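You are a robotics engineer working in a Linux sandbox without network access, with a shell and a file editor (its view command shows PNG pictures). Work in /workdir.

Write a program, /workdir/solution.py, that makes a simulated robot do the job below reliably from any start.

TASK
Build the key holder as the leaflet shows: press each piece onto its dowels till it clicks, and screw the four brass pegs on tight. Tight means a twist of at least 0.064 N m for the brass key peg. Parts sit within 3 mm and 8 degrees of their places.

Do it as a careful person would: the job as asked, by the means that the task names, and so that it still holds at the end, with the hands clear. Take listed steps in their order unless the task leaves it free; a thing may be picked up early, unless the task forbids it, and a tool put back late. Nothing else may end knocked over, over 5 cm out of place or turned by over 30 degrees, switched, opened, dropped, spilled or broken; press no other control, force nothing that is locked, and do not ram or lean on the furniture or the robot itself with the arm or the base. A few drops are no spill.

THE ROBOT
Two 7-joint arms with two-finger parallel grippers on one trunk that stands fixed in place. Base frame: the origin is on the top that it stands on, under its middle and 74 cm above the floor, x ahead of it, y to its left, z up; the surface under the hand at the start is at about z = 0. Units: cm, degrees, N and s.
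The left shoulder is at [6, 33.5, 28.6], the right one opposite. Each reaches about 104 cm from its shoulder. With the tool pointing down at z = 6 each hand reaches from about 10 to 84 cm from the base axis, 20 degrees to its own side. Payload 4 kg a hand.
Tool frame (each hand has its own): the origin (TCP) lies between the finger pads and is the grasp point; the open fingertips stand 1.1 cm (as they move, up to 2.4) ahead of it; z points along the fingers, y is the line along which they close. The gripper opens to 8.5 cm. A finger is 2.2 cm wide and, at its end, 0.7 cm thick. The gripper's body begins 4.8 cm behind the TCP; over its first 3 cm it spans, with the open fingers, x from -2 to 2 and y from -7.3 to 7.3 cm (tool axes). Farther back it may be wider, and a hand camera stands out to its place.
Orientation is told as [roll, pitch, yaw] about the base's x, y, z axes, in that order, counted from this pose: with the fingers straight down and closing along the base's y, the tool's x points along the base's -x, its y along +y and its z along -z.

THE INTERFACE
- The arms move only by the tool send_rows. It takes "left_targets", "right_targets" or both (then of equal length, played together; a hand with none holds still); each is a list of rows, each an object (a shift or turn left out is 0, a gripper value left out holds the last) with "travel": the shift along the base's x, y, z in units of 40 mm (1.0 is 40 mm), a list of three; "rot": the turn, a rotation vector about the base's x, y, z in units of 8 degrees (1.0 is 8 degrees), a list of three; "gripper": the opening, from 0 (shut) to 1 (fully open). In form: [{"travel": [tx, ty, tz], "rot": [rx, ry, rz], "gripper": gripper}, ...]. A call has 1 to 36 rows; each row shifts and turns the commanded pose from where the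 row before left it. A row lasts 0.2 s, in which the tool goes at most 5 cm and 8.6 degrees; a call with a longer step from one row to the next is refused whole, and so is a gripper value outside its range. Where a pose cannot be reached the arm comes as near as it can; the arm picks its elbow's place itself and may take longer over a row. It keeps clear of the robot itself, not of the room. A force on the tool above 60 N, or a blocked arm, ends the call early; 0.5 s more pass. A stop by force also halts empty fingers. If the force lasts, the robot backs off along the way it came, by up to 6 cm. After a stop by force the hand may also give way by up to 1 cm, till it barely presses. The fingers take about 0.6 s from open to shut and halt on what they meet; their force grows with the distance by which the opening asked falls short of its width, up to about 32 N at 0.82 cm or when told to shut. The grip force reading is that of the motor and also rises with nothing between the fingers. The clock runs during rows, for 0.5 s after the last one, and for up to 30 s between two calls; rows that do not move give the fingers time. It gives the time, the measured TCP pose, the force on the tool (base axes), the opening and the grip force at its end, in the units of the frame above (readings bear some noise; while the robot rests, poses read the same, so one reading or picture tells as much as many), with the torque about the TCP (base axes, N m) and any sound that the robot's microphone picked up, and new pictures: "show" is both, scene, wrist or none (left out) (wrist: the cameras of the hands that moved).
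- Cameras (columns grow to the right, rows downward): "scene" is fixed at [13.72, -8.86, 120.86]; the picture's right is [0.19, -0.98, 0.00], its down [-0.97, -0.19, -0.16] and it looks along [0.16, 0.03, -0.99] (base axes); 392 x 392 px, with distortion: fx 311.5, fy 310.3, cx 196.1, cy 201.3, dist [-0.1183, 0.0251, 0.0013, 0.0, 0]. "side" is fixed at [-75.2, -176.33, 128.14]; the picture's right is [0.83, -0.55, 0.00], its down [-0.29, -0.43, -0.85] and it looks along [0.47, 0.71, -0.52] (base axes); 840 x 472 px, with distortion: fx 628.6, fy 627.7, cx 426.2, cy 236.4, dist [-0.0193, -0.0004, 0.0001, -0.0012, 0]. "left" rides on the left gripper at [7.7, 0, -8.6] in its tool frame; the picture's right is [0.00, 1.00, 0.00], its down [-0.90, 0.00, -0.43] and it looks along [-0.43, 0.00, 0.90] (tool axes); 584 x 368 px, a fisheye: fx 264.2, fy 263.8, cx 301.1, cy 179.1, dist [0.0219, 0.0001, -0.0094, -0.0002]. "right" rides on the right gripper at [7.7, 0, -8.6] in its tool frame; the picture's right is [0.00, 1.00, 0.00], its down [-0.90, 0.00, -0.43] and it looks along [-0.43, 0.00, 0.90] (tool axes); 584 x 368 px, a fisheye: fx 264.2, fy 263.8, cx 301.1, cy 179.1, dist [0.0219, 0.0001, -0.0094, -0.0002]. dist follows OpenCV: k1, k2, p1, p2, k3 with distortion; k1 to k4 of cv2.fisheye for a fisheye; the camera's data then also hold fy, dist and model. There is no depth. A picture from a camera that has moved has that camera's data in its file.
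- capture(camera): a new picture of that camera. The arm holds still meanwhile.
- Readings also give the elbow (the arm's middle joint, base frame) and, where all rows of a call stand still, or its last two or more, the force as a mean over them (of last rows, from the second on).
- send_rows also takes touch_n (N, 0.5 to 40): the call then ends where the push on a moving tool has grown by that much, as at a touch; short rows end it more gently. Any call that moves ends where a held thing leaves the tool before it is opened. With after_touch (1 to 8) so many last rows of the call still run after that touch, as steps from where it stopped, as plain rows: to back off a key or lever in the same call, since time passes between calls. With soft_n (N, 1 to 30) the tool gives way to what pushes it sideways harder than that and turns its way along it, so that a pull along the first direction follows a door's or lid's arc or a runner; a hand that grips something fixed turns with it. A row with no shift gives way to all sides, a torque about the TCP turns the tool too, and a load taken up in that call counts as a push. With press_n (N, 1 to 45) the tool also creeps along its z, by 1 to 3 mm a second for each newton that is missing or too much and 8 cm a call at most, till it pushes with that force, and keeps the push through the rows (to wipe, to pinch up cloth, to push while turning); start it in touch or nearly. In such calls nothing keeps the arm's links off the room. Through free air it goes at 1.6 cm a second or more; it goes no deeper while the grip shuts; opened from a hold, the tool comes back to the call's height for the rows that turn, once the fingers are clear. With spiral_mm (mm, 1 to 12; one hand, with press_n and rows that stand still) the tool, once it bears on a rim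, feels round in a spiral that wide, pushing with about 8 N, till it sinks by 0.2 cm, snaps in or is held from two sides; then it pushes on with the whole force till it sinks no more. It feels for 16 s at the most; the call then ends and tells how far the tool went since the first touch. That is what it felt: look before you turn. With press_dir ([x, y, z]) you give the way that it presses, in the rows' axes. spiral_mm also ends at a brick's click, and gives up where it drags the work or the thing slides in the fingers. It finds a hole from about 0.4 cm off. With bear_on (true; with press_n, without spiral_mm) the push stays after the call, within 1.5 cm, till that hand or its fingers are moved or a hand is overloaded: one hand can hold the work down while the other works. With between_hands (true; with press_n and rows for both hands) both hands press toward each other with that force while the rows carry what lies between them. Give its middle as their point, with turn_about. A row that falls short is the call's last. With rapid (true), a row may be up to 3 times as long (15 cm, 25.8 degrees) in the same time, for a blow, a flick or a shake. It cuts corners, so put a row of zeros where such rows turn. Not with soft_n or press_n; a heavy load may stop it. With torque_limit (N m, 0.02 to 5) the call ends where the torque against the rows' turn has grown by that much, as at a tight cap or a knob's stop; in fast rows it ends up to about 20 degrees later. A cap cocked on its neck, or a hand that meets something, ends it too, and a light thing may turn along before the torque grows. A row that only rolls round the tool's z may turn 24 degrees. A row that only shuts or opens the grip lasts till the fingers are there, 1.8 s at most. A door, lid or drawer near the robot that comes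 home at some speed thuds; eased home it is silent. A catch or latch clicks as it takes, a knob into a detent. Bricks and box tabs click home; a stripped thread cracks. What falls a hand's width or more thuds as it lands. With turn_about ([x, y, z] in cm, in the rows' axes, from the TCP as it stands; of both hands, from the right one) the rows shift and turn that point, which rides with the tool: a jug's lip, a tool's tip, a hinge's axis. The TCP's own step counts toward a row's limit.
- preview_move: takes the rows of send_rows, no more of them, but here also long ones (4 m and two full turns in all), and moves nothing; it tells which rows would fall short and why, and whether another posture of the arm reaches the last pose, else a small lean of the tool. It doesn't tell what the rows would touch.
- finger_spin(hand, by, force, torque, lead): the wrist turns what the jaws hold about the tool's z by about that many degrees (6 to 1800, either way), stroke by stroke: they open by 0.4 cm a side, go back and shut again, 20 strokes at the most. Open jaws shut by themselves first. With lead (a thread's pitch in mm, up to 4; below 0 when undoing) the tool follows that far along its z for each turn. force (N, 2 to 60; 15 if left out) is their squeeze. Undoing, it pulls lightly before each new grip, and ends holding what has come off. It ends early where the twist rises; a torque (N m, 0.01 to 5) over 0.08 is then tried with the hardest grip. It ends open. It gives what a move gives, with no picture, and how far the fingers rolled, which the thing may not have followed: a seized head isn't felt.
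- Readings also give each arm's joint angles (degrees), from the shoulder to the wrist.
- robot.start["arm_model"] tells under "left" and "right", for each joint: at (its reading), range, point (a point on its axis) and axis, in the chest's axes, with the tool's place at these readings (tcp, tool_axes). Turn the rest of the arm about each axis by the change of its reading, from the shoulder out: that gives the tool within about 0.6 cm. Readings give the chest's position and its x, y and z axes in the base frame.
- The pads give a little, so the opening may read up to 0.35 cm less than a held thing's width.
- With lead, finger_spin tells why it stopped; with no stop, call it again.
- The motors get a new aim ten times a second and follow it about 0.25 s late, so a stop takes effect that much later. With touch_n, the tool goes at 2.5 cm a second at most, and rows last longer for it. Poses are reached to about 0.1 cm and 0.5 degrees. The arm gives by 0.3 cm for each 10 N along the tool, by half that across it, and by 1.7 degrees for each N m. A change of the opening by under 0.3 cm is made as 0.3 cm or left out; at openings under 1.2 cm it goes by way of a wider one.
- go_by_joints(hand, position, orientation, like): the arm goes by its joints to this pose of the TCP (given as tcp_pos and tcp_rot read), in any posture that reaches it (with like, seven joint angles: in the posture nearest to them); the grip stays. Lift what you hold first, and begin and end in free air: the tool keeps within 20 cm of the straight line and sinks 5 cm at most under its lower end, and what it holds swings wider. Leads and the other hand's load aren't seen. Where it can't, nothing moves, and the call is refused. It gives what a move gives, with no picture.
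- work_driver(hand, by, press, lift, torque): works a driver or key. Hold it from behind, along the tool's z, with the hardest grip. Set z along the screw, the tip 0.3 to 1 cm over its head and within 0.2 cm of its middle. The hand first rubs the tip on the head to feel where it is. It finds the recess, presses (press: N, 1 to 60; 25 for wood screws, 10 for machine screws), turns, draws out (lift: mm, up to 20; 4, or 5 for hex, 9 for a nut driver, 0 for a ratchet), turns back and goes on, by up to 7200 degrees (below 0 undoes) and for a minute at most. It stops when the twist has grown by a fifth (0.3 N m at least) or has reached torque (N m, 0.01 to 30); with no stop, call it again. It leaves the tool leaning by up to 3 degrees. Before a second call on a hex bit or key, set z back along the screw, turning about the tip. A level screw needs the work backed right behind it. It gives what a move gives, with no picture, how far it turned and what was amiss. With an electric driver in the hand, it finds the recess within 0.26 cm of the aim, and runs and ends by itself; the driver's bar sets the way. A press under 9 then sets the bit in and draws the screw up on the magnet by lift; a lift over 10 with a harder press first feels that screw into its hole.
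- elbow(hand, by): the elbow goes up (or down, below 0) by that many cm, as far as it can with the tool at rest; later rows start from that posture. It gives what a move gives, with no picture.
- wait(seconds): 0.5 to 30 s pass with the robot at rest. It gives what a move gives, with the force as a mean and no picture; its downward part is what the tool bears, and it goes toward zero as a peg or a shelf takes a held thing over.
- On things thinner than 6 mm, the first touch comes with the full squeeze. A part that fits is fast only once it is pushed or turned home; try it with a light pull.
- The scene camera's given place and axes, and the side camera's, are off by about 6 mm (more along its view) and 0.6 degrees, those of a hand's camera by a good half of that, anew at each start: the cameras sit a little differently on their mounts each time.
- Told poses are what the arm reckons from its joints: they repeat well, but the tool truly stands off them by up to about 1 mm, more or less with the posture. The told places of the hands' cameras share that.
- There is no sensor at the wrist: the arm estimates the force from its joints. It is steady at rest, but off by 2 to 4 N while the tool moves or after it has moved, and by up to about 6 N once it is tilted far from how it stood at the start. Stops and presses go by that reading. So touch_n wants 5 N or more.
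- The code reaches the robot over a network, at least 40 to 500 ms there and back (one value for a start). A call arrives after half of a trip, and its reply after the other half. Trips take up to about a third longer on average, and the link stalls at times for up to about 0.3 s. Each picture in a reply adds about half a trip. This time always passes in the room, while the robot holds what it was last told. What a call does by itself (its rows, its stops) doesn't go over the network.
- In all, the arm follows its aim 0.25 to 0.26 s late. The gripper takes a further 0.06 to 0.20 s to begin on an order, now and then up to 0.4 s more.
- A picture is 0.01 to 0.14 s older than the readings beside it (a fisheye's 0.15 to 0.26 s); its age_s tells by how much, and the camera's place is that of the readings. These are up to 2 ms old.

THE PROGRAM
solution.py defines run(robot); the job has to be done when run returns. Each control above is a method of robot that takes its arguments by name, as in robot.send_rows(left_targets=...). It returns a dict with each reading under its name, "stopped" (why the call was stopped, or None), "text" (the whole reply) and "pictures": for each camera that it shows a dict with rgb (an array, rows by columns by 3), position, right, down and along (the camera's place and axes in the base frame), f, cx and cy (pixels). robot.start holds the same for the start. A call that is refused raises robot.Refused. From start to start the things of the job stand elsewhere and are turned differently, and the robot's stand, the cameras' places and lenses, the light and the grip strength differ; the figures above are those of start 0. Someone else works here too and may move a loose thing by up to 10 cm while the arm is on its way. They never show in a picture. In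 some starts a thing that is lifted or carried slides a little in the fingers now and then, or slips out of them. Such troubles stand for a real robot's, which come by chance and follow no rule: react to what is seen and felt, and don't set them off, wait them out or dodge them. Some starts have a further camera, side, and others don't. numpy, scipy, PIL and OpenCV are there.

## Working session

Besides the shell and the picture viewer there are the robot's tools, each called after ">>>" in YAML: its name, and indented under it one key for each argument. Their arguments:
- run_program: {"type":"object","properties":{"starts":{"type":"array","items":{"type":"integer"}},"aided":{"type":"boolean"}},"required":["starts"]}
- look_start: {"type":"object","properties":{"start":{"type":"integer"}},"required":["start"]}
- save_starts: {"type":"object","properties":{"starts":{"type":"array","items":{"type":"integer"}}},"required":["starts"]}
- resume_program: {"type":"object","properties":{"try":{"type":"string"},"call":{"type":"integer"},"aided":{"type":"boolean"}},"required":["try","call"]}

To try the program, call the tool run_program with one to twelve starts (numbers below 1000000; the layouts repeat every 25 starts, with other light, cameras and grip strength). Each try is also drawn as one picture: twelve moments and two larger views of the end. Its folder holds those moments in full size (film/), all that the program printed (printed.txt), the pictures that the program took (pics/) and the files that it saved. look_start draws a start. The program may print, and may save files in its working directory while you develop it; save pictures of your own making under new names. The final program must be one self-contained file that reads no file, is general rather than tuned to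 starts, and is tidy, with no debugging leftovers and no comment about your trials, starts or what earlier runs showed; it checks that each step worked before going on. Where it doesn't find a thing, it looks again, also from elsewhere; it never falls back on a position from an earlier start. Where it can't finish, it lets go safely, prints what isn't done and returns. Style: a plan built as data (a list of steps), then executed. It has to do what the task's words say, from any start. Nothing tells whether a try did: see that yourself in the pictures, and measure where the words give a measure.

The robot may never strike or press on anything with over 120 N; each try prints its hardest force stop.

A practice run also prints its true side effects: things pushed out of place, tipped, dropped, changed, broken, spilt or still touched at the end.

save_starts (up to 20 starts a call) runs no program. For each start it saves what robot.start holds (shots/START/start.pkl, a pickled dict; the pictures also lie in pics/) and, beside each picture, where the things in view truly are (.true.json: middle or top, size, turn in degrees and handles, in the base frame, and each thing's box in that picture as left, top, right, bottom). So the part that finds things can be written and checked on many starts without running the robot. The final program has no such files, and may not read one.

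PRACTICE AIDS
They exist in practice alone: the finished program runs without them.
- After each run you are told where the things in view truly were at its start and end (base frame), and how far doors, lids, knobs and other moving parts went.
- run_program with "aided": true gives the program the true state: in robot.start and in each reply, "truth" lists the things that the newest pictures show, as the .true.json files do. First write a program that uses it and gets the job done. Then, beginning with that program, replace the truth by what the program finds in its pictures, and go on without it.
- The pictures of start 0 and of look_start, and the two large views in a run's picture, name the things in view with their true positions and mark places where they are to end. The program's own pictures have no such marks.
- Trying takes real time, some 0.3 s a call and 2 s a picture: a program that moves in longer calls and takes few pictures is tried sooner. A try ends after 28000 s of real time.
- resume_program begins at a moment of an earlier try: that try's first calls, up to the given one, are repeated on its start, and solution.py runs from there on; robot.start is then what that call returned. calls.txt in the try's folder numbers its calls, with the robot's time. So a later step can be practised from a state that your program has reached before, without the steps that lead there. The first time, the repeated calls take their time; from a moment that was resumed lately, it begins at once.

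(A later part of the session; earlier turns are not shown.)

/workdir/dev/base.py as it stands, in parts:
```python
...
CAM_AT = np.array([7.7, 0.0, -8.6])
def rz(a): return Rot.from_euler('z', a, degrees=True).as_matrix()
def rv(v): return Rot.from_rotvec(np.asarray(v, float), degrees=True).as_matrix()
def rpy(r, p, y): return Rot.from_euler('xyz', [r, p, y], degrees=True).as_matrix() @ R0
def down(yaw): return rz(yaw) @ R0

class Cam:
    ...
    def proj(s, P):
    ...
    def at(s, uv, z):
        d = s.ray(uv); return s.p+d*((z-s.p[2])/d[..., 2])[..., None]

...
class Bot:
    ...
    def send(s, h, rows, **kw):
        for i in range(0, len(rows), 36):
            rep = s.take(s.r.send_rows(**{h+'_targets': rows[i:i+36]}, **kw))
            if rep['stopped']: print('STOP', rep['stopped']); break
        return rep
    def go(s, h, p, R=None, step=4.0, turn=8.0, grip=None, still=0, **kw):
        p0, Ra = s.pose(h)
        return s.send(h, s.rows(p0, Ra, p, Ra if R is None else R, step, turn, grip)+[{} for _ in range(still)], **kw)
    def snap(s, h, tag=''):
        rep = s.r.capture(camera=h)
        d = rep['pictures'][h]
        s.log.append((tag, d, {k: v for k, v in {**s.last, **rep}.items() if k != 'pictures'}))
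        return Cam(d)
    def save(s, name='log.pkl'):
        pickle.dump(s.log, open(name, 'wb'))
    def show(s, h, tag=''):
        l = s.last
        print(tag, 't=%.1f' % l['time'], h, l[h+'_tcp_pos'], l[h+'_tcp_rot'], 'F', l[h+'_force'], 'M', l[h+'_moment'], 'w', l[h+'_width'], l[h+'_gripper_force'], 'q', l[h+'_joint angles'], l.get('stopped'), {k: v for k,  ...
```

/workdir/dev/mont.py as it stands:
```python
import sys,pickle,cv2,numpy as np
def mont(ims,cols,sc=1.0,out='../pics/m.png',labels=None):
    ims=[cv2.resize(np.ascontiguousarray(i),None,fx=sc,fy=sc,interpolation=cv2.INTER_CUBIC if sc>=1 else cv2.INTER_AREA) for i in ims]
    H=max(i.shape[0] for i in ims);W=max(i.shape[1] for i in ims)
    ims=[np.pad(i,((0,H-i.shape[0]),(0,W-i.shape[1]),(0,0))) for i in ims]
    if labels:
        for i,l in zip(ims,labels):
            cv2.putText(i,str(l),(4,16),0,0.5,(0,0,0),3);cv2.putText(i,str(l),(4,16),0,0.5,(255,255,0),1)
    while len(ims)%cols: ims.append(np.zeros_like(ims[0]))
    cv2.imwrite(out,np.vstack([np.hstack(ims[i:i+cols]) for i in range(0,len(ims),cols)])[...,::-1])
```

View /workdir/pics/m.png

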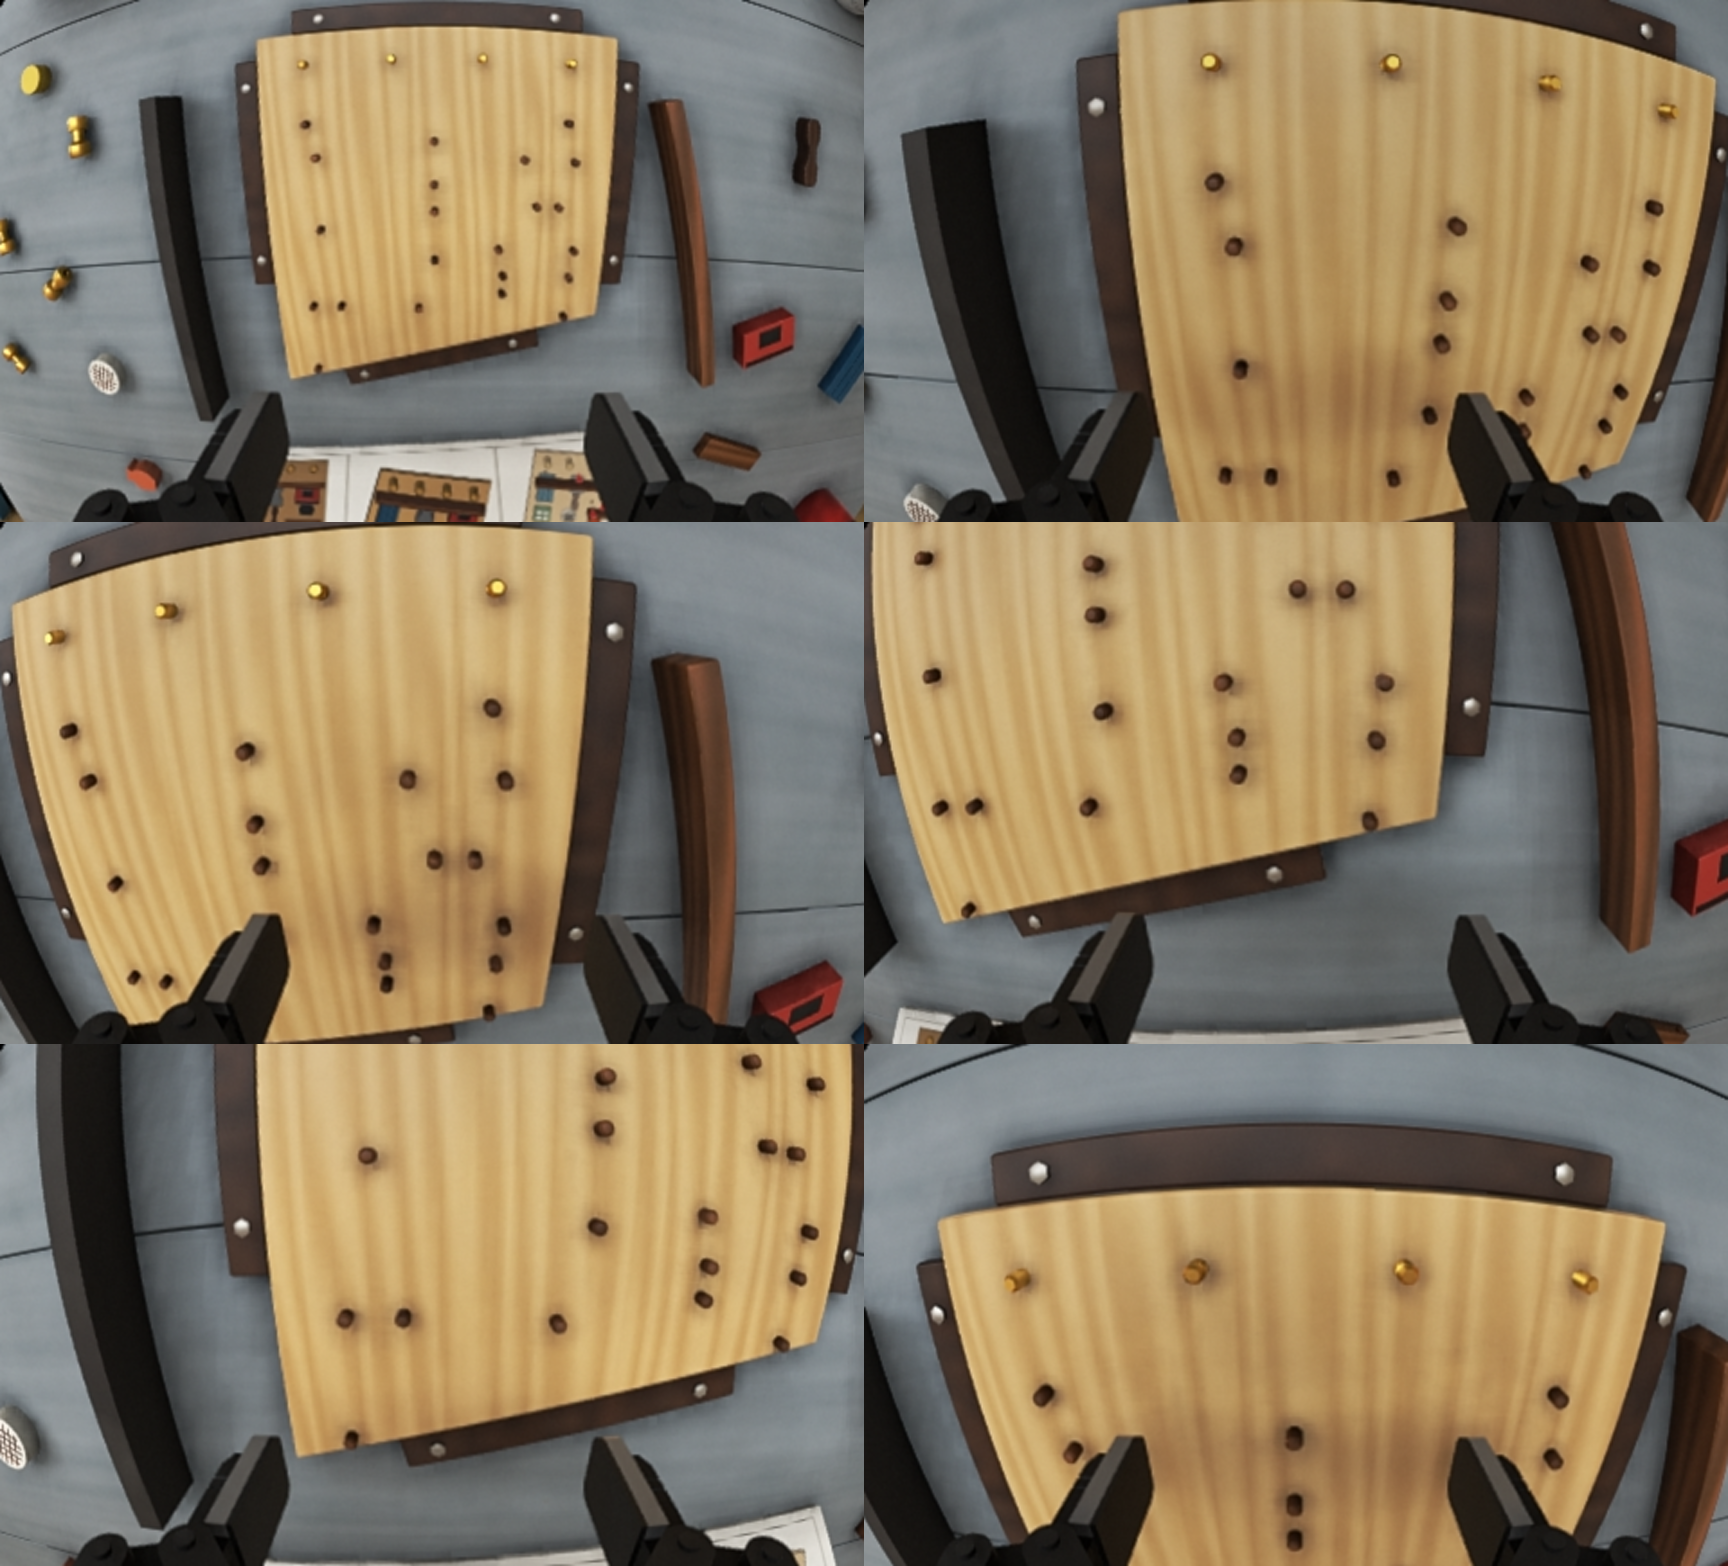

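View /workdir/pics/m2.png

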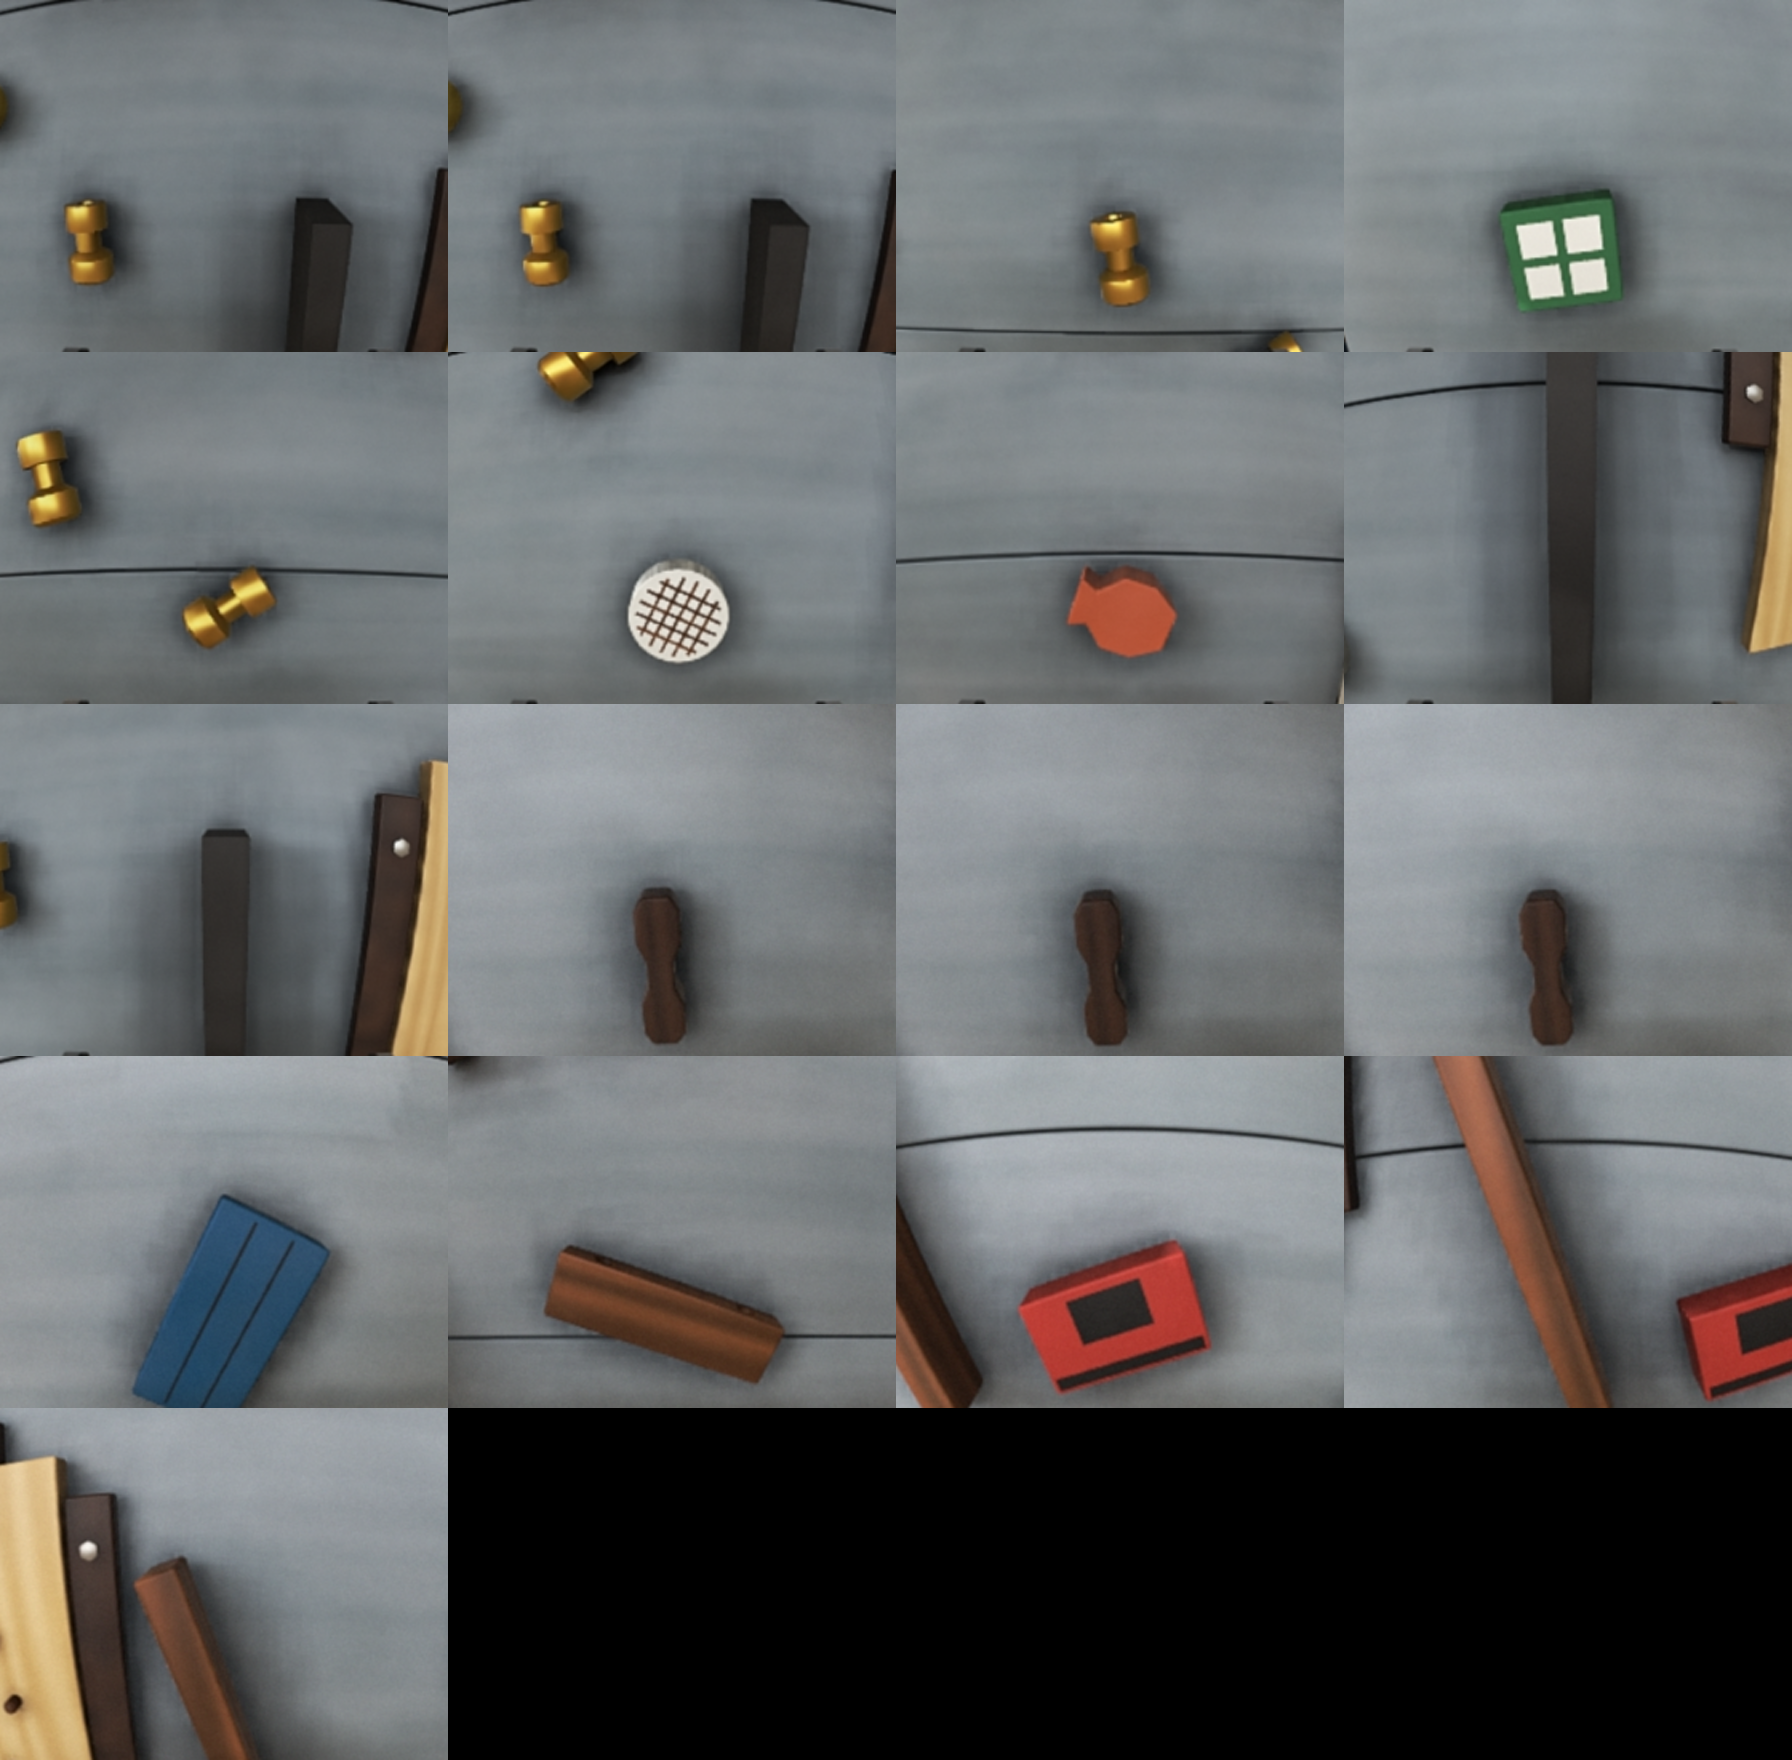

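```bash
cd /workdir/dev; cat > t2.py <<'E'
from base import *
from mont import mont
from scipy.optimize import least_squares
L=pickle.load(open('../runs/004_start0/log.pkl','rb'))
B=[l for l in L if l[0]=='board']
cams=[Cam(l[1]) for l in B]
for l,c in zip(B,cams):
    p,R=np.array(l[2]['right_tcp_pos']),rpy(*l[2]['right_tcp_rot'])
    print((c.p-p)@R, Rot.from_matrix(R.T@c.R).as_euler('xyz',degrees=True), {k:v for k,v in l[2].items() if k in('text',)}.get('text','')[:300])
def blobs(c):
    im=c.rgb.astype(np.float32); g=im[...,0]+im[...,1]
    bg=cv2.morphologyEx(g,cv2.MORPH_CLOSE,cv2.getStructuringElement(cv2.MORPH_ELLIPSE,(23,23)))
    r=g/np.maximum(bg,1)
    m=((r<0.58)&(bg>220)).astype(np.uint8)
    n,lab,st,ce=cv2.connectedComponentsWithStats(m)
    return np.array([ce[i] for i in range(1,n) if 8<st[i,4]<300 and st[i,4]>0.5*st[i,2]*st[i,3]])
bl=[blobs(c) for c in cams]
P=cams[0].at(bl[0],1.3)
P=P[(P[:,0]>20)&(P[:,0]<47)&(P[:,1]>-17)&(P[:,1]<9)]
print(len(P))
obs=[]
for i,c in enumerate(cams):
    Q=c.at(bl[i],1.3)
    for k,q in enumerate(Q):
        d=np.linalg.norm(P-q,axis=1)
        if d.min()<0.7: obs.append((i,d.argmin(),bl[i][k]))
def res(x):
    out=[]
    cc=[]
    for c in cams:
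        e=Cam(c.d); e.R=c.R@rv(x[1:4]); cc.append(e)
    for i,j,uv in obs:
        out.append(cc[i].proj([x[4+2*j],x[5+2*j],x[0]])-uv)
    return np.concatenate(out)
r=least_squares(res,np.r_[1.3,0,0,0,P[:,:2].ravel()],loss='soft_l1',f_scale=0.5)
print(r.x[:4],np.median(abs(r.fun)),len(obs))
Q=r.x[4:].reshape(-1,2); print(np.round(Q[np.lexsort((Q[:,1],Q[:,0].round(0)))],2))
E
python3 t2.py
```

```text
[ 7.60539798e+00  5.38746526e-03 -8.61031896e+00] [-25.54037688   0.09442507  89.87849615] taken
[ 7.64016289  0.01164633 -8.59005677] [-2.55120813e+01  1.02326466e-02  8.98675647e+01] taken
[ 7.61005836 -0.01842833 -8.58998092] [-2.55375190e+01  3.01811978e-02  8.98666305e+01] taken
[ 7.62507162e+00 -1.70191493e-03 -8.61333152e+00] [-25.54537307   0.09426918  89.8676318 ] taken
[ 7.65019774  0.02830365 -8.59006248] [-2.55864570e+01  7.74400912e-02  8.98956164e+01] taken
[ 7.60993967  0.02333429 -8.61661614] [-25.52861679   0.10371168  89.86577472] taken
24
[ 0.81941402  0.24832159 -0.32393768  0.04329336] 0.19222991624008046 109
[[ 22.39 -17.04]
 [ 25.81 -13.01]
 [ 25.84   5.02]
 [ 27.32  -4.21]
 [ 28.19 -12.39]
 [ 28.53   1.99]
 [ 28.54   5.6 ]
 [ 30.32  -4.21]
 [ 32.21  -4.2 ]
 [ 31.83   3.  ]
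 [ 31.82   4.59]
 [ 33.38 -12.42]
 [ 35.01   0.38]
 [ 35.03   5.98]
 [ 35.65 -16.67]
 [ 35.8   -4.2 ]
 [ 37.02   0.77]
 [ 37.13   5.79]
 [ 38.4    0.77]
 [ 39.37 -13.52]
 [ 39.37 -11.31]
 [ 39.59  -5.44]
 [ 40.29   5.7 ]
 [ 44.84 -13.76]]
```

```bash
cd /workdir/dev; cat > e2.py <<'E'
def aim(target, R, dist):
    ax = R@np.array([-0.43, 0, 0.9])
    ax = R@rv([0, 12, 0])@np.array([-0.43, 0, 0.9])
    return np.array(target)-ax*dist-R@CAM_AT
def run(robot):
    b = Bot(robot)
    b.go('left', [35, 40, 26])
    print(robot.preview_move(right_targets=[{'travel': [-5, -2, -5], 'rot': [0, 0, 10]}]))
    for h, sg in (('right', -1), ('left', 1)):
        for yaw, pitch, roll, d in ((0, 0, 0, 30), (0, 0, 0, 20), (0, -20, 0, 24), (0, 20, 0, 24), (45, 0, 0, 22), (90, 0, 0, 22), (90, 0, 20, 26), (90, 0, -20, 26), (135, 0, 0, 22), (180, 0, 0, 22), (180, 0, 0, 30), (90, 0, 0, 30)):
            R = rz(sg*yaw)@rpy(roll, pitch, 0)
            p = aim([31.5, -4, 1], R, d)
            b.go(h, p, R, still=3); b.show(h, str(np.round(p, 2))); b.snap(h, 'cal')
        b.go(h, [33, -4, 15], down(0))
        for i in range(3):
            b.send(h, [{}]*3); b.show(h, 'still')
        for i in range(4):
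            b.send(h, [{'travel': [0.0125, 0, 0], 'rot': [0, 0, 0.025]}, {}, {}]); b.show(h, 'tiny')
        if h == 'right':
            b.go(h, [33, -8.5, 8], down(0), grip=0, still=4); b.show(h, 'shut'); b.snap(h, 'shut')
            b.go(h, [33, -8.5, 0], step=0.2, touch_n=6); b.show(h, 'board'); print(b.last['text'])
            b.send(h, [{}]*3); b.show(h, 'board')
            b.go(h, [33, -8.5, 10]); b.go(h, [40, -30, 10]); b.go(h, [40, -30, 5])
            b.go(h, [40, -30, 0], step=0.2, touch_n=6); b.show(h, 'table')
            b.send(h, [{}]*3); b.show(h, 'table')
            b.go(h, [40, -30, 10])
            for w in (1.4, 2, 3, 4.2, 6, 8.5):
                b.send(h, [{'gripper': w/8.5}, {}, {}]); b.show(h, 'w'); b.snap(h, 'w')
            b.go(h, [35, -40, 26])
    b.save()
E
cat base.py e2.py > ../solution.py
```

```text
(no output)
```

>>> run_program:
  starts: [0]
  aided: true

```text
start 0: the program ran to its end; ended at 113 s after 89 calls; force stops 0; side effects: none; picture: runs/005_start0/film.png
truly, at the start (base frame, cm): miniature ledge middle [34.5, 15.8, 1.6], turned 18.0 degrees; miniature roof middle [35.5, -24.0, 2.0], turned -14.0 degrees; miniature shelf middle [56.2, 27.1, 0.7], turned 70.0 degrees; miniature stove middle [42.2, 26.1, 1.1], turned -71.0 degrees; miniature pot middle [16.2, 46.9, 1.0], turned 63.0 degrees; miniature mortar middle [19.3, 39.7, 1.1], turned 178.0 degrees; miniature pestle middle [25.0, 26.9, 0.9], turned -87.0 degrees; miniature door middle [46.0, 41.2, 0.8], turned 64.0 degrees; miniature window middle [29.5, -60.2, 0.8], turned -172.0 degrees; miniature water jar middle [59.4, -36.6, 1.0], turned 161.0 degrees; miniature cheese middle [17.6, -38.4, 0.9], turned 162.0 degrees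; miniature sieve middle [46.3, -36.6, 0.8], turned -116.0 degrees; brass key peg middle [36.7, -39.7, 1.0], turned 125.0 degrees; brass key peg middle [45.0, -50.5, 1.0], turned 40.0 degrees; brass key peg middle [23.8, -33.5, 1.0], turned -179.0 degrees; brass key peg middle [31.4, -46.4, 1.0], turned -170.0 degrees
truly, at the end (base frame, cm): miniature ledge middle [34.5, 15.8, 1.6], turned 18.0 degrees; miniature roof middle [35.5, -24.0, 2.0], turned -14.0 degrees; miniature shelf middle [56.2, 27.1, 0.7], turned 70.0 degrees; miniature stove middle [42.2, 26.1, 1.1], turned -71.0 degrees; miniature pot middle [16.2, 46.9, 1.0], turned 63.0 degrees; miniature mortar middle [19.3, 39.7, 1.1], turned 178.0 degrees; miniature pestle middle [25.0, 26.9, 0.9], turned -87.0 degrees; miniature door middle [46.0, 41.2, 0.8], turned 64.0 degrees; miniature window middle [29.5, -60.2, 0.8], turned -172.0 degrees; miniature water jar middle [59.4, -36.6, 1.0], turned 161.0 degrees; miniature cheese middle [17.6, -38.4, 0.9], turned 162.0 degrees; miniature sieve middle [46.3, -36.6, 0.8], turned -116.0 degrees; brass key peg middle [36.7, -39.7, 1.0], turned 125.0 degrees; brass key peg middle [45.0, -50.5, 1.0], turned 40.0 degrees; brass key peg middle [23.8, -33.5, 1.0], turned -179.0 degrees; brass key peg middle [31.4, -46.4, 1.0], turned -170.0 degrees
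-0.1, 45.1] F [0.0, -0.5, -0.6] M [-0.09, 0.31, -0.26] w 8.5 0.0 q [24.9, 36.5, -41.9, 100.1, 29.3, 54.7, 56.4] None {}
[31.5  -1.44 13.73] t=87.3 left [31.43, -1.43, 13.72] [0.0, 0.1, 89.7] F [1.1, -1.5, -0.4] M [-0.09, 0.35, -0.21] w 8.5 0.0 q [32.5, 31.3, -30.2, 103.9, 19.9, 50.0, 18.2] None {}
[37.18 -2.37 16.61] t=89.2 left [37.2, -2.33, 16.61] [20.2, 0.1, 90.1] F [-1.8, -2.1, 2.1] M [0.05, -0.1, -0.32] w 8.5 0.0 q [21.4, 45.3, -35.1, 77.5, 8.8, 76.6, 36.4] None {}
[25.82 -2.37 16.61] t=91.7 left [25.79, -2.39, 16.58] [-19.9, -0.1, 90.1] F [0.6, -1.9, 1.7] M [0.27, 0.29, -0.03] w 8.5 0.1 q [61.8, 21.5, -17.4, 114.7, 36.8, 46.7, -14.1] None {}
[29.69 -2.19 13.73] t=94.3 left [29.77, -2.18, 13.75] [-0.2, 0.1, 135.3] F [0.5, -0.7, 0.7] M [-0.02, 0.11, -0.36] w 8.5 0.0 q [45.1, 28.4, -15.3, 104.9, 10.0, 48.0, -20.6] None {}
[28.94 -4.   13.73] t=96.8 left [28.92, -4.01, 13.73] [0.0, -0.1, 179.8] F [0.3, -0.5, 0.8] M [-0.07, 0.1, -0.16] w 8.5 0.0 q [55.5, 28.6, -3.6, 103.0, 2.2, 48.5, -59.9] None {}
[30.8  -4.   21.49] t=98.5 left [30.76, -4.0, 21.52] [0.0, -0.1, 179.8] F [-0.8, 1.1, -0.6] M [-0.22, 0.17, -0.19] w 8.5 0.0 q [53.4, 23.6, -3.7, 94.4, 1.6, 62.1, -57.3] None {}
[31.5  -3.3  21.49] t=102.1 left [31.48, -3.23, 21.5] [0.1, 0.3, 90.0] F [0.9, -1.5, 1.0] M [0.05, 0.43, -0.13] w 8.5 0.1 q [37.5, 25.4, -24.7, 94.4, 11.4, 62.6, 24.7] None {}
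still t=106.4 left [33.08, -4.05, 15.02] [0.1, 0.0, 0.2] F [0.7, -0.9, 0.4] M [0.12, 0.18, -0.18] w 8.5 0.0 q [25.6, 37.9, -44.8, 96.4, 30.5, 58.8, 99.1] None {}
still t=107.5 left [33.08, -4.05, 15.02] [0.1, 0.0, 0.2] F [0.6, -0.8, 0.4] M [0.1, 0.18, -0.17] w 8.5 0.0 q [25.6, 37.9, -44.8, 96.4, 30.5, 58.8, 99.1] None {}
still t=108.7 left [33.08, -4.05, 15.02] [0.1, 0.0, 0.2] F [0.6, -0.7, 0.3] M [0.07, 0.18, -0.18] w 8.5 0.0 q [25.6, 37.9, -44.8, 96.4, 30.5, 58.8, 99.1] None {}
tiny t=109.8 left [33.08, -4.05, 15.02] [0.1, 0.0, 0.2] F [0.6, -0.8, 0.4] M [0.1, 0.15, -0.17] w 8.5 0.0 q [25.6, 37.9, -44.8, 96.4, 30.5, 58.8, 99.1] None {}
tiny t=111.0 left [33.17, -4.03, 15.03] [0.1, 0.0, 0.7] F [-0.1, -1.6, 0.9] M [0.13, 0.08, -0.14] w 8.5 0.0 q [25.6, 37.9, -44.7, 96.3, 30.4, 58.8, 98.8] None {}
tiny t=112.2 left [33.17, -4.03, 15.03] [0.1, 0.0, 0.7] F [0.0, -1.5, 0.9] M [0.1, 0.08, -0.14] w 8.5 0.1 q [25.6, 37.9, -44.7, 96.3, 30.4, 58.8, 98.8] None {}
tiny t=113.3 left [33.31, -4.01, 15.03] [0.1, 0.0, 1.1] F [-1.1, -1.3, -1.0] M [0.15, -0.02, -0.11] w 8.5 0.1 q [25.6, 37.9, -44.5, 96.2, 30.3, 58.8, 98.6] None {}
```

```bash
cd /workdir; cut -c1-260 runs/005*/printed.txt
```

```text
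{'stopped': None, 'text': 'every row is in reach', 'every row is in reach': '', 'truth': [{'name': 'miniature ledge', 'centre': [34.5, 15.8, 1.6], 'size': [24.0, 1.4, 3.2], 'yaw': 18.0, 'tilt': 0, 'foot_top_z': [0.0, 3.2]}, {'name': 'miniature roof', 'centre':
[32.2  -4.   21.49] t=5.5 right [32.15, -4.0, 21.52] [0.0, -0.2, 0.0] F [1.7, -1.3, 2.2] M [0.2, 0.21, 0.22] w 8.5 0.0 q [1.6, 34.7, -71.5, 103.1, 35.6, 68.8, 96.1] None {}
[34.53 -4.   11.79] t=7.4 right [34.54, -3.99, 11.78] [-0.1, 0.0, 0.0] F [0.4, -1.6, 1.8] M [0.28, 0.06, 0.21] w 8.5 0.0 q [6.2, 44.2, -62.3, 108.4, 46.9, 57.9, 90.3] None {}
[28.45 -4.   15.51] t=9.3 right [28.54, -3.95, 15.53] [-0.1, -19.8, 0.0] F [1.0, -0.7, 1.4] M [0.09, 0.23, 0.18] w 8.5 0.0 q [24.0, 27.3, -57.7, 123.4, 56.9, 53.2, 61.7] None {}
[38.49 -4.   14.07] t=11.6 right [38.47, -4.09, 14.08] [0.3, 19.7, 0.1] F [-0.3, -0.1, 1.2] M [0.07, -0.06, 0.15] w 8.5 0.0 q [0.2, 58.7, -69.4, 85.8, 36.6, 80.3, 108.8] None {}
[33.31 -5.81 13.73] t=14.2 right [33.33, -5.83, 13.72] [-0.3, 0.3, -45.2] F [0.9, 0.5, 0.0] M [-0.03, 0.11, 0.08] w 8.5 0.1 q [6.1, 36.1, -56.8, 110.9, 37.1, 53.9, 53.7] None {}
[31.5  -6.56 13.73] t=16.7 right [31.49, -6.5, 13.69] [-0.1, 0.1, -89.7] F [1.6, 0.7, 1.2] M [-0.05, 0.2, 0.14] w 8.5 0.1 q [13.3, 28.7, -44.7, 114.6, 27.2, 47.4, 16.8] None {}
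[25.82 -5.63 16.61] t=18.6 right [25.8, -5.64, 16.64] [20.2, -0.1, -90.5] F [0.3, -1.0, -0.2] M [0.22, 0.1, 0.29] w 8.5 0.1 q [45.6, 14.5, -30.6, 127.1, 41.4, 43.1, -17.1] None {}
[37.18 -5.63 16.61] t=21.2 right [37.16, -5.72, 16.64] [-19.9, 0.4, -89.7] F [0.5, -1.5, 0.5] M [0.2, 0.08, 0.05] w 8.5 0.0 q [7.1, 42.4, -44.5, 88.6, 14.3, 73.5, 37.9] None {}
[29.69 -5.81 13.73] t=23.9 right [29.75, -5.71, 13.71] [-0.1, -0.1, -135.2] F [-0.6, 0.0, 0.2] M [0.02, -0.04, 0.18] w 8.5 0.1 q [27.6, 23.8, -27.8, 116.0, 15.5, 43.9, -19.8] None {}
[28.94 -4.   13.73] t=26.3 right [28.86, -4.07, 13.7] [0.0, 0.1, -179.9] F [0.9, -1.4, 0.0] M [0.27, 0.16, 0.15] w 8.5 0.0 q [39.7, 22.7, -15.4, 115.1, 8.7, 43.3, -60.3] None {}
[30.8  -4.   21.49] t=28.2 right [30.8, -4.03, 21.51] [0.0, 0.1, -179.9] F [0.4, 0.9, -0.7] M [-0.05, 0.08, 0.17] w 8.5 0.1 q [36.5, 16.8, -16.3, 105.7, 5.6, 58.3, -54.9] None {}
[31.5  -4.7  21.49] t=31.9 right [31.49, -4.68, 21.45] [0.1, -0.3, -90.0] F [0.2, -1.2, 1.4] M [0.28, 0.03, 0.12] w 8.5 0.1 q [21.5, 19.5, -34.7, 105.2, 13.0, 59.4, 28.7] None {}
still t=36.1 right [33.08, -3.99, 14.99] [0.0, 0.0, -0.1] F [0.2, -0.2, 2.2] M [0.12, 0.07, 0.23] w 8.5 0.1 q [9.7, 34.7, -54.9, 108.2, 34.4, 55.4, 99.4] None {}
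still t=37.3 right [33.07, -3.99, 14.98] [0.0, 0.0, -0.1] F [0.1, -0.2, 2.2] M [0.11, 0.06, 0.24] w 8.5 0.1 q [9.7, 34.7, -54.9, 108.2, 34.4, 55.4, 99.4] None {}
still t=38.5 right [33.07, -3.99, 14.98] [0.0, 0.0, -0.1] F [0.1, -0.2, 2.2] M [0.11, 0.06, 0.24] w 8.5 0.1 q [9.7, 34.7, -54.9, 108.2, 34.4, 55.4, 99.4] None {}
tiny t=39.7 right [33.07, -3.99, 14.98] [0.0, 0.0, -0.1] F [0.2, -0.2, 2.2] M [0.11, 0.06, 0.24] w 8.5 0.1 q [9.7, 34.7, -54.9, 108.2, 34.4, 55.4, 99.4] None {}
tiny t=40.8 right [33.18, -3.99, 14.99] [0.0, 0.0, 0.4] F [0.1, -0.2, 1.2] M [0.04, 0.03, 0.19] w 8.5 0.0 q [9.7, 34.8, -55.0, 108.0, 34.6, 55.6, 99.9] None {}
tiny t=42.0 right [33.18, -3.98, 15.0] [0.0, 0.0, 0.4] F [0.2, -0.2, 1.3] M [0.04, 0.04, 0.2] w 8.5 0.1 q [9.7, 34.8, -55.0, 108.0, 34.6, 55.6, 99.9] None {}
tiny t=43.2 right [33.28, -3.94, 14.98] [0.0, 0.0, 0.4] F [0.0, 0.3, 1.1] M [-0.05, -0.02, 0.16] w 8.5 0.0 q [9.6, 34.9, -54.9, 107.9, 34.6, 55.6, 100.0] None {}
shut t=45.1 right [33.03, -8.5, 8.01] [-0.2, -0.2, 0.4] F [0.7, -0.1, 1.1] M [0.06, 0.09, 0.24] w 0.0 25.7 q [8.8, 38.2, -48.1, 118.7, 43.6, 42.5, 95.3] None {}
STOP stopped in row 24 (right hand): the force on the tool changed by as much as was asked; the commanded pose now lies on the row's line, as far along as the tool got
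board t=50.6 right [33.03, -8.56, 3.62] [-0.2, -0.1, 0.4] F [1.3, 1.1, 1.9] M [-0.06, 0.27, 0.2] w 0.0 25.6 q [13.3, 42.7, -41.5, 120.7, 50.6, 35.9, 89.5] stopped in row 24 (right hand): the force on the tool changed by as much as was asked; the commanded pose
time: 50.6
left_tcp_pos: [35.01, 40.03, 25.97]
left_tcp_rot: [0.0, 0.0, -0.1]
left_force: [0.2, 0.1, -1.4]
left_moment: [-0.29, 0.1, -0.13]
left_width: 8.5
left_gripper_force: 0.2
left_joint angles: [-82.1, 14.8, -80.8, 112.2, 16.0, 66.3, 175.0]
left_elbow: [6.31, 43.2, 69.43]
right_tcp_pos: [33.03, -8.56, 3.62]
right_tcp_rot: [-0.2, -0.1, 0.4]
right_force: [1.3, 1.1, 1.9]
right_moment: [-0.06, 0.27, 0.2]
right_width: 0.0
right_gripper_force: 25.6
right_joint angles: [13.3, 42.7, -41.5, 120.7, 50.6, 35.9, 89.5]
right_elbow: [33.6, -27.2, 59.82]
right joints allow a turn about the tool's z of: [360.0, -100.0]
chest position: [-0.0, 0.0, 28.58]
chest axes: [[1.0, 0.0, 0.0], [0.0, 1.0, 0.0], [0.0, 0.0, 1.0]]
stopped in row 24 (right hand): the force on the tool changed by as much as was asked; the commanded pose now lies on the row's line, as far along as the tool got
board t=51.7 right [33.04, -8.56, 3.62] [-0.2, -0.2, 0.4] F [1.2, 1.1, 1.4] M [-0.06, 0.27, 0.2] w 0.0 26.0 q [13.3, 42.7, -41.5, 120.7, 50.6, 35.9, 89.5] None {}
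STOP stopped in row 17 (right hand): the force on the tool changed by as much as was asked; the commanded pose now lies on the row's line, as far along as the tool got
table t=59.5 right [40.01, -30.06, 2.43] [-0.1, -0.1, 0.4] F [-0.7, 1.1, 1.3] M [-0.17, -0.19, 0.05] w 0.0 25.4 q [-24.6, 43.4, -41.7, 125.3, 57.2, 33.0, 119.6] stopped in row 17 (right hand): the force on the tool changed by as much as was asked; the commande
table t=60.7 right [40.02, -30.05, 2.43] [-0.1, -0.1, 0.4] F [-0.9, 1.3, 0.8] M [-0.18, -0.18, 0.06] w 0.0 25.7 q [-24.5, 43.4, -41.7, 125.3, 57.3, 33.0, 119.6] None {}
w t=63.0 right [40.0, -29.95, 10.0] [-0.1, -0.2, 0.4] F [0.5, 2.0, -0.5] M [-0.27, -0.1, 0.19] w 1.4 0.0 q [-33.7, 35.6, -54.7, 121.9, 43.0, 44.3, 131.5] None {}
w t=64.5 right [40.0, -29.94, 10.0] [-0.1, -0.2, 0.4] F [0.4, 2.0, -0.5] M [-0.28, -0.11, 0.18] w 1.99 0.0 q [-33.7, 35.6, -54.7, 121.9, 43.0, 44.3, 131.5] None {}
w t=66.2 right [40.0, -29.95, 10.0] [-0.1, -0.2, 0.4] F [0.4, 2.0, -0.5] M [-0.28, -0.12, 0.18] w 3.0 0.1 q [-33.7, 35.6, -54.7, 121.9, 43.0, 44.3, 131.5] None {}
w t=67.8 right [40.0, -29.95, 9.99] [-0.1, -0.2, 0.4] F [0.5, 2.0, -0.6] M [-0.27, -0.1, 0.18] w 4.21 0.0 q [-33.6, 35.6, -54.7, 121.9, 43.0, 44.3, 131.5] None {}
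w t=69.3 right [39.99, -29.94, 9.99] [-0.1, -0.2, 0.4] F [0.4, 1.9, -0.5] M [-0.26, -0.11, 0.18] w 6.01 0.1 q [-33.6, 35.6, -54.7, 121.9, 43.0, 44.3, 131.5] None {}
w t=71.0 right [39.99, -29.94, 9.99] [-0.1, -0.2, 0.4] F [0.4, 2.1, -0.5] M [-0.29, -0.11, 0.18] w 8.46 0.0 q [-33.6, 35.6, -54.7, 121.9, 43.0, 44.3, 131.5] None {}
[32.2  -4.   21.49] t=76.2 left [32.26, -3.99, 21.5] [0.0, 0.0, -0.1] F [0.9, 0.0, 1.3] M [-0.27, 0.32, -0.08] w 8.5 0.2 q [20.8, 35.2, -54.8, 91.5, 30.2, 69.3, 98.4] None {}
[34.53 -4.   11.79] t=78.0 left [34.49, -3.99, 11.81] [0.0, 0.0, -0.1] F [-0.3, -1.4, 1.7] M [0.07, 0.25, -0.28] w 8.5 0.1 q [22.8, 43.5, -48.6, 97.0, 37.8, 57.3, 95.1] None {}
[28.45 -4.   15.51] t=79.9 left [28.51, -4.01, 15.51] [0.0, -19.9, 0.3] F [1.2, -0.7, -0.3] M [0.01, 0.4, -0.17] w 8.5 0.0 q [42.9, 30.0, -40.8, 110.9, 50.6, 53.9, 66.7] None {}
[38.49 -4.   14.07] t=82.2 left [38.47, -4.0, 14.03] [-0.2, 19.7, -0.1] F [-1.1, -0.6, 0.6] M [0.05, 0.03, -0.3] w 8.5 0.0 q [14.4, 57.4, -57.8, 74.2, 29.0, 79.9, 112.0] None {}
[33.31 -2.19 13.73] t=84.8 left [33.34, -2.22, 13.79] [-0.1, -0.1, 45.1] F [0.0, -0.5, -0.6] M [-0.09, 0.31, -0.26] w 8.5 0.0 q [24.9, 36.5, -41.9, 100.1, 29.3, 54.7, 56.4] None {}
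[31.5  -1.44 13.73] t=87.3 left [31.43, -1.43, 13.72] [0.0, 0.1, 89.7] F [1.1, -1.5, -0.4] M [-0.09, 0.35, -0.21] w 8.5 0.0 q [32.5, 31.3, -30.2, 103.9, 19.9, 50.0, 18.2] None {}
[37.18 -2.37 16.61] t=89.2 left [37.2, -2.33, 16.61] [20.2, 0.1, 90.1] F [-1.8, -2.1, 2.1] M [0.05, -0.1, -0.32] w 8.5 0.0 q [21.4, 45.3, -35.1, 77.5, 8.8, 76.6, 36.4] None {}
[25.82 -2.37 16.61] t=91.7 left [25.79, -2.39, 16.58] [-19.9, -0.1, 90.1] F [0.6, -1.9, 1.7] M [0.27, 0.29, -0.03] w 8.5 0.1 q [61.8, 21.5, -17.4, 114.7, 36.8, 46.7, -14.1] None {}
[29.69 -2.19 13.73] t=94.3 left [29.77, -2.18, 13.75] [-0.2, 0.1, 135.3] F [0.5, -0.7, 0.7] M [-0.02, 0.11, -0.36] w 8.5 0.0 q [45.1, 28.4, -15.3, 104.9, 10.0, 48.0, -20.6] None {}
[28.94 -4.   13.73] t=96.8 left [28.92, -4.01, 13.73] [0.0, -0.1, 179.8] F [0.3, -0.5, 0.8] M [-0.07, 0.1, -0.16] w 8.5 0.0 q [55.5, 28.6, -3.6, 103.0, 2.2, 48.5, -59.9] None {}
[30.8  -4.   21.49] t=98.5 left [30.76, -4.0, 21.52] [0.0, -0.1, 179.8] F [-0.8, 1.1, -0.6] M [-0.22, 0.17, -0.19] w 8.5 0.0 q [53.4, 23.6, -3.7, 94.4, 1.6, 62.1, -57.3] None {}
[31.5  -3.3  21.49] t=102.1 left [31.48, -3.23, 21.5] [0.1, 0.3, 90.0] F [0.9, -1.5, 1.0] M [0.05, 0.43, -0.13] w 8.5 0.1 q [37.5, 25.4, -24.7, 94.4, 11.4, 62.6, 24.7] None {}
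still t=106.4 left [33.08, -4.05, 15.02] [0.1, 0.0, 0.2] F [0.7, -0.9, 0.4] M [0.12, 0.18, -0.18] w 8.5 0.0 q [25.6, 37.9, -44.8, 96.4, 30.5, 58.8, 99.1] None {}
still t=107.5 left [33.08, -4.05, 15.02] [0.1, 0.0, 0.2] F [0.6, -0.8, 0.4] M [0.1, 0.18, -0.17] w 8.5 0.0 q [25.6, 37.9, -44.8, 96.4, 30.5, 58.8, 99.1] None {}
still t=108.7 left [33.08, -4.05, 15.02] [0.1, 0.0, 0.2] F [0.6, -0.7, 0.3] M [0.07, 0.18, -0.18] w 8.5 0.0 q [25.6, 37.9, -44.8, 96.4, 30.5, 58.8, 99.1] None {}
tiny t=109.8 left [33.08, -4.05, 15.02] [0.1, 0.0, 0.2] F [0.6, -0.8, 0.4] M [0.1, 0.15, -0.17] w 8.5 0.0 q [25.6, 37.9, -44.8, 96.4, 30.5, 58.8, 99.1] None {}
tiny t=111.0 left [33.17, -4.03, 15.03] [0.1, 0.0, 0.7] F [-0.1, -1.6, 0.9] M [0.13, 0.08, -0.14] w 8.5 0.0 q [25.6, 37.9, -44.7, 96.3, 30.4, 58.8, 98.8] None {}
tiny t=112.2 left [33.17, -4.03, 15.03] [0.1, 0.0, 0.7] F [0.0, -1.5, 0.9] M [0.1, 0.08, -0.14] w 8.5 0.1 q [25.6, 37.9, -44.7, 96.3, 30.4, 58.8, 98.8] None {}
tiny t=113.3 left [33.31, -4.01, 15.03] [0.1, 0.0, 1.1] F [-1.1, -1.3, -1.0] M [0.15, -0.02, -0.11] w 8.5 0.1 q [25.6, 37.9, -44.5, 96.2, 30.3, 58.8, 98.6] None {}
```

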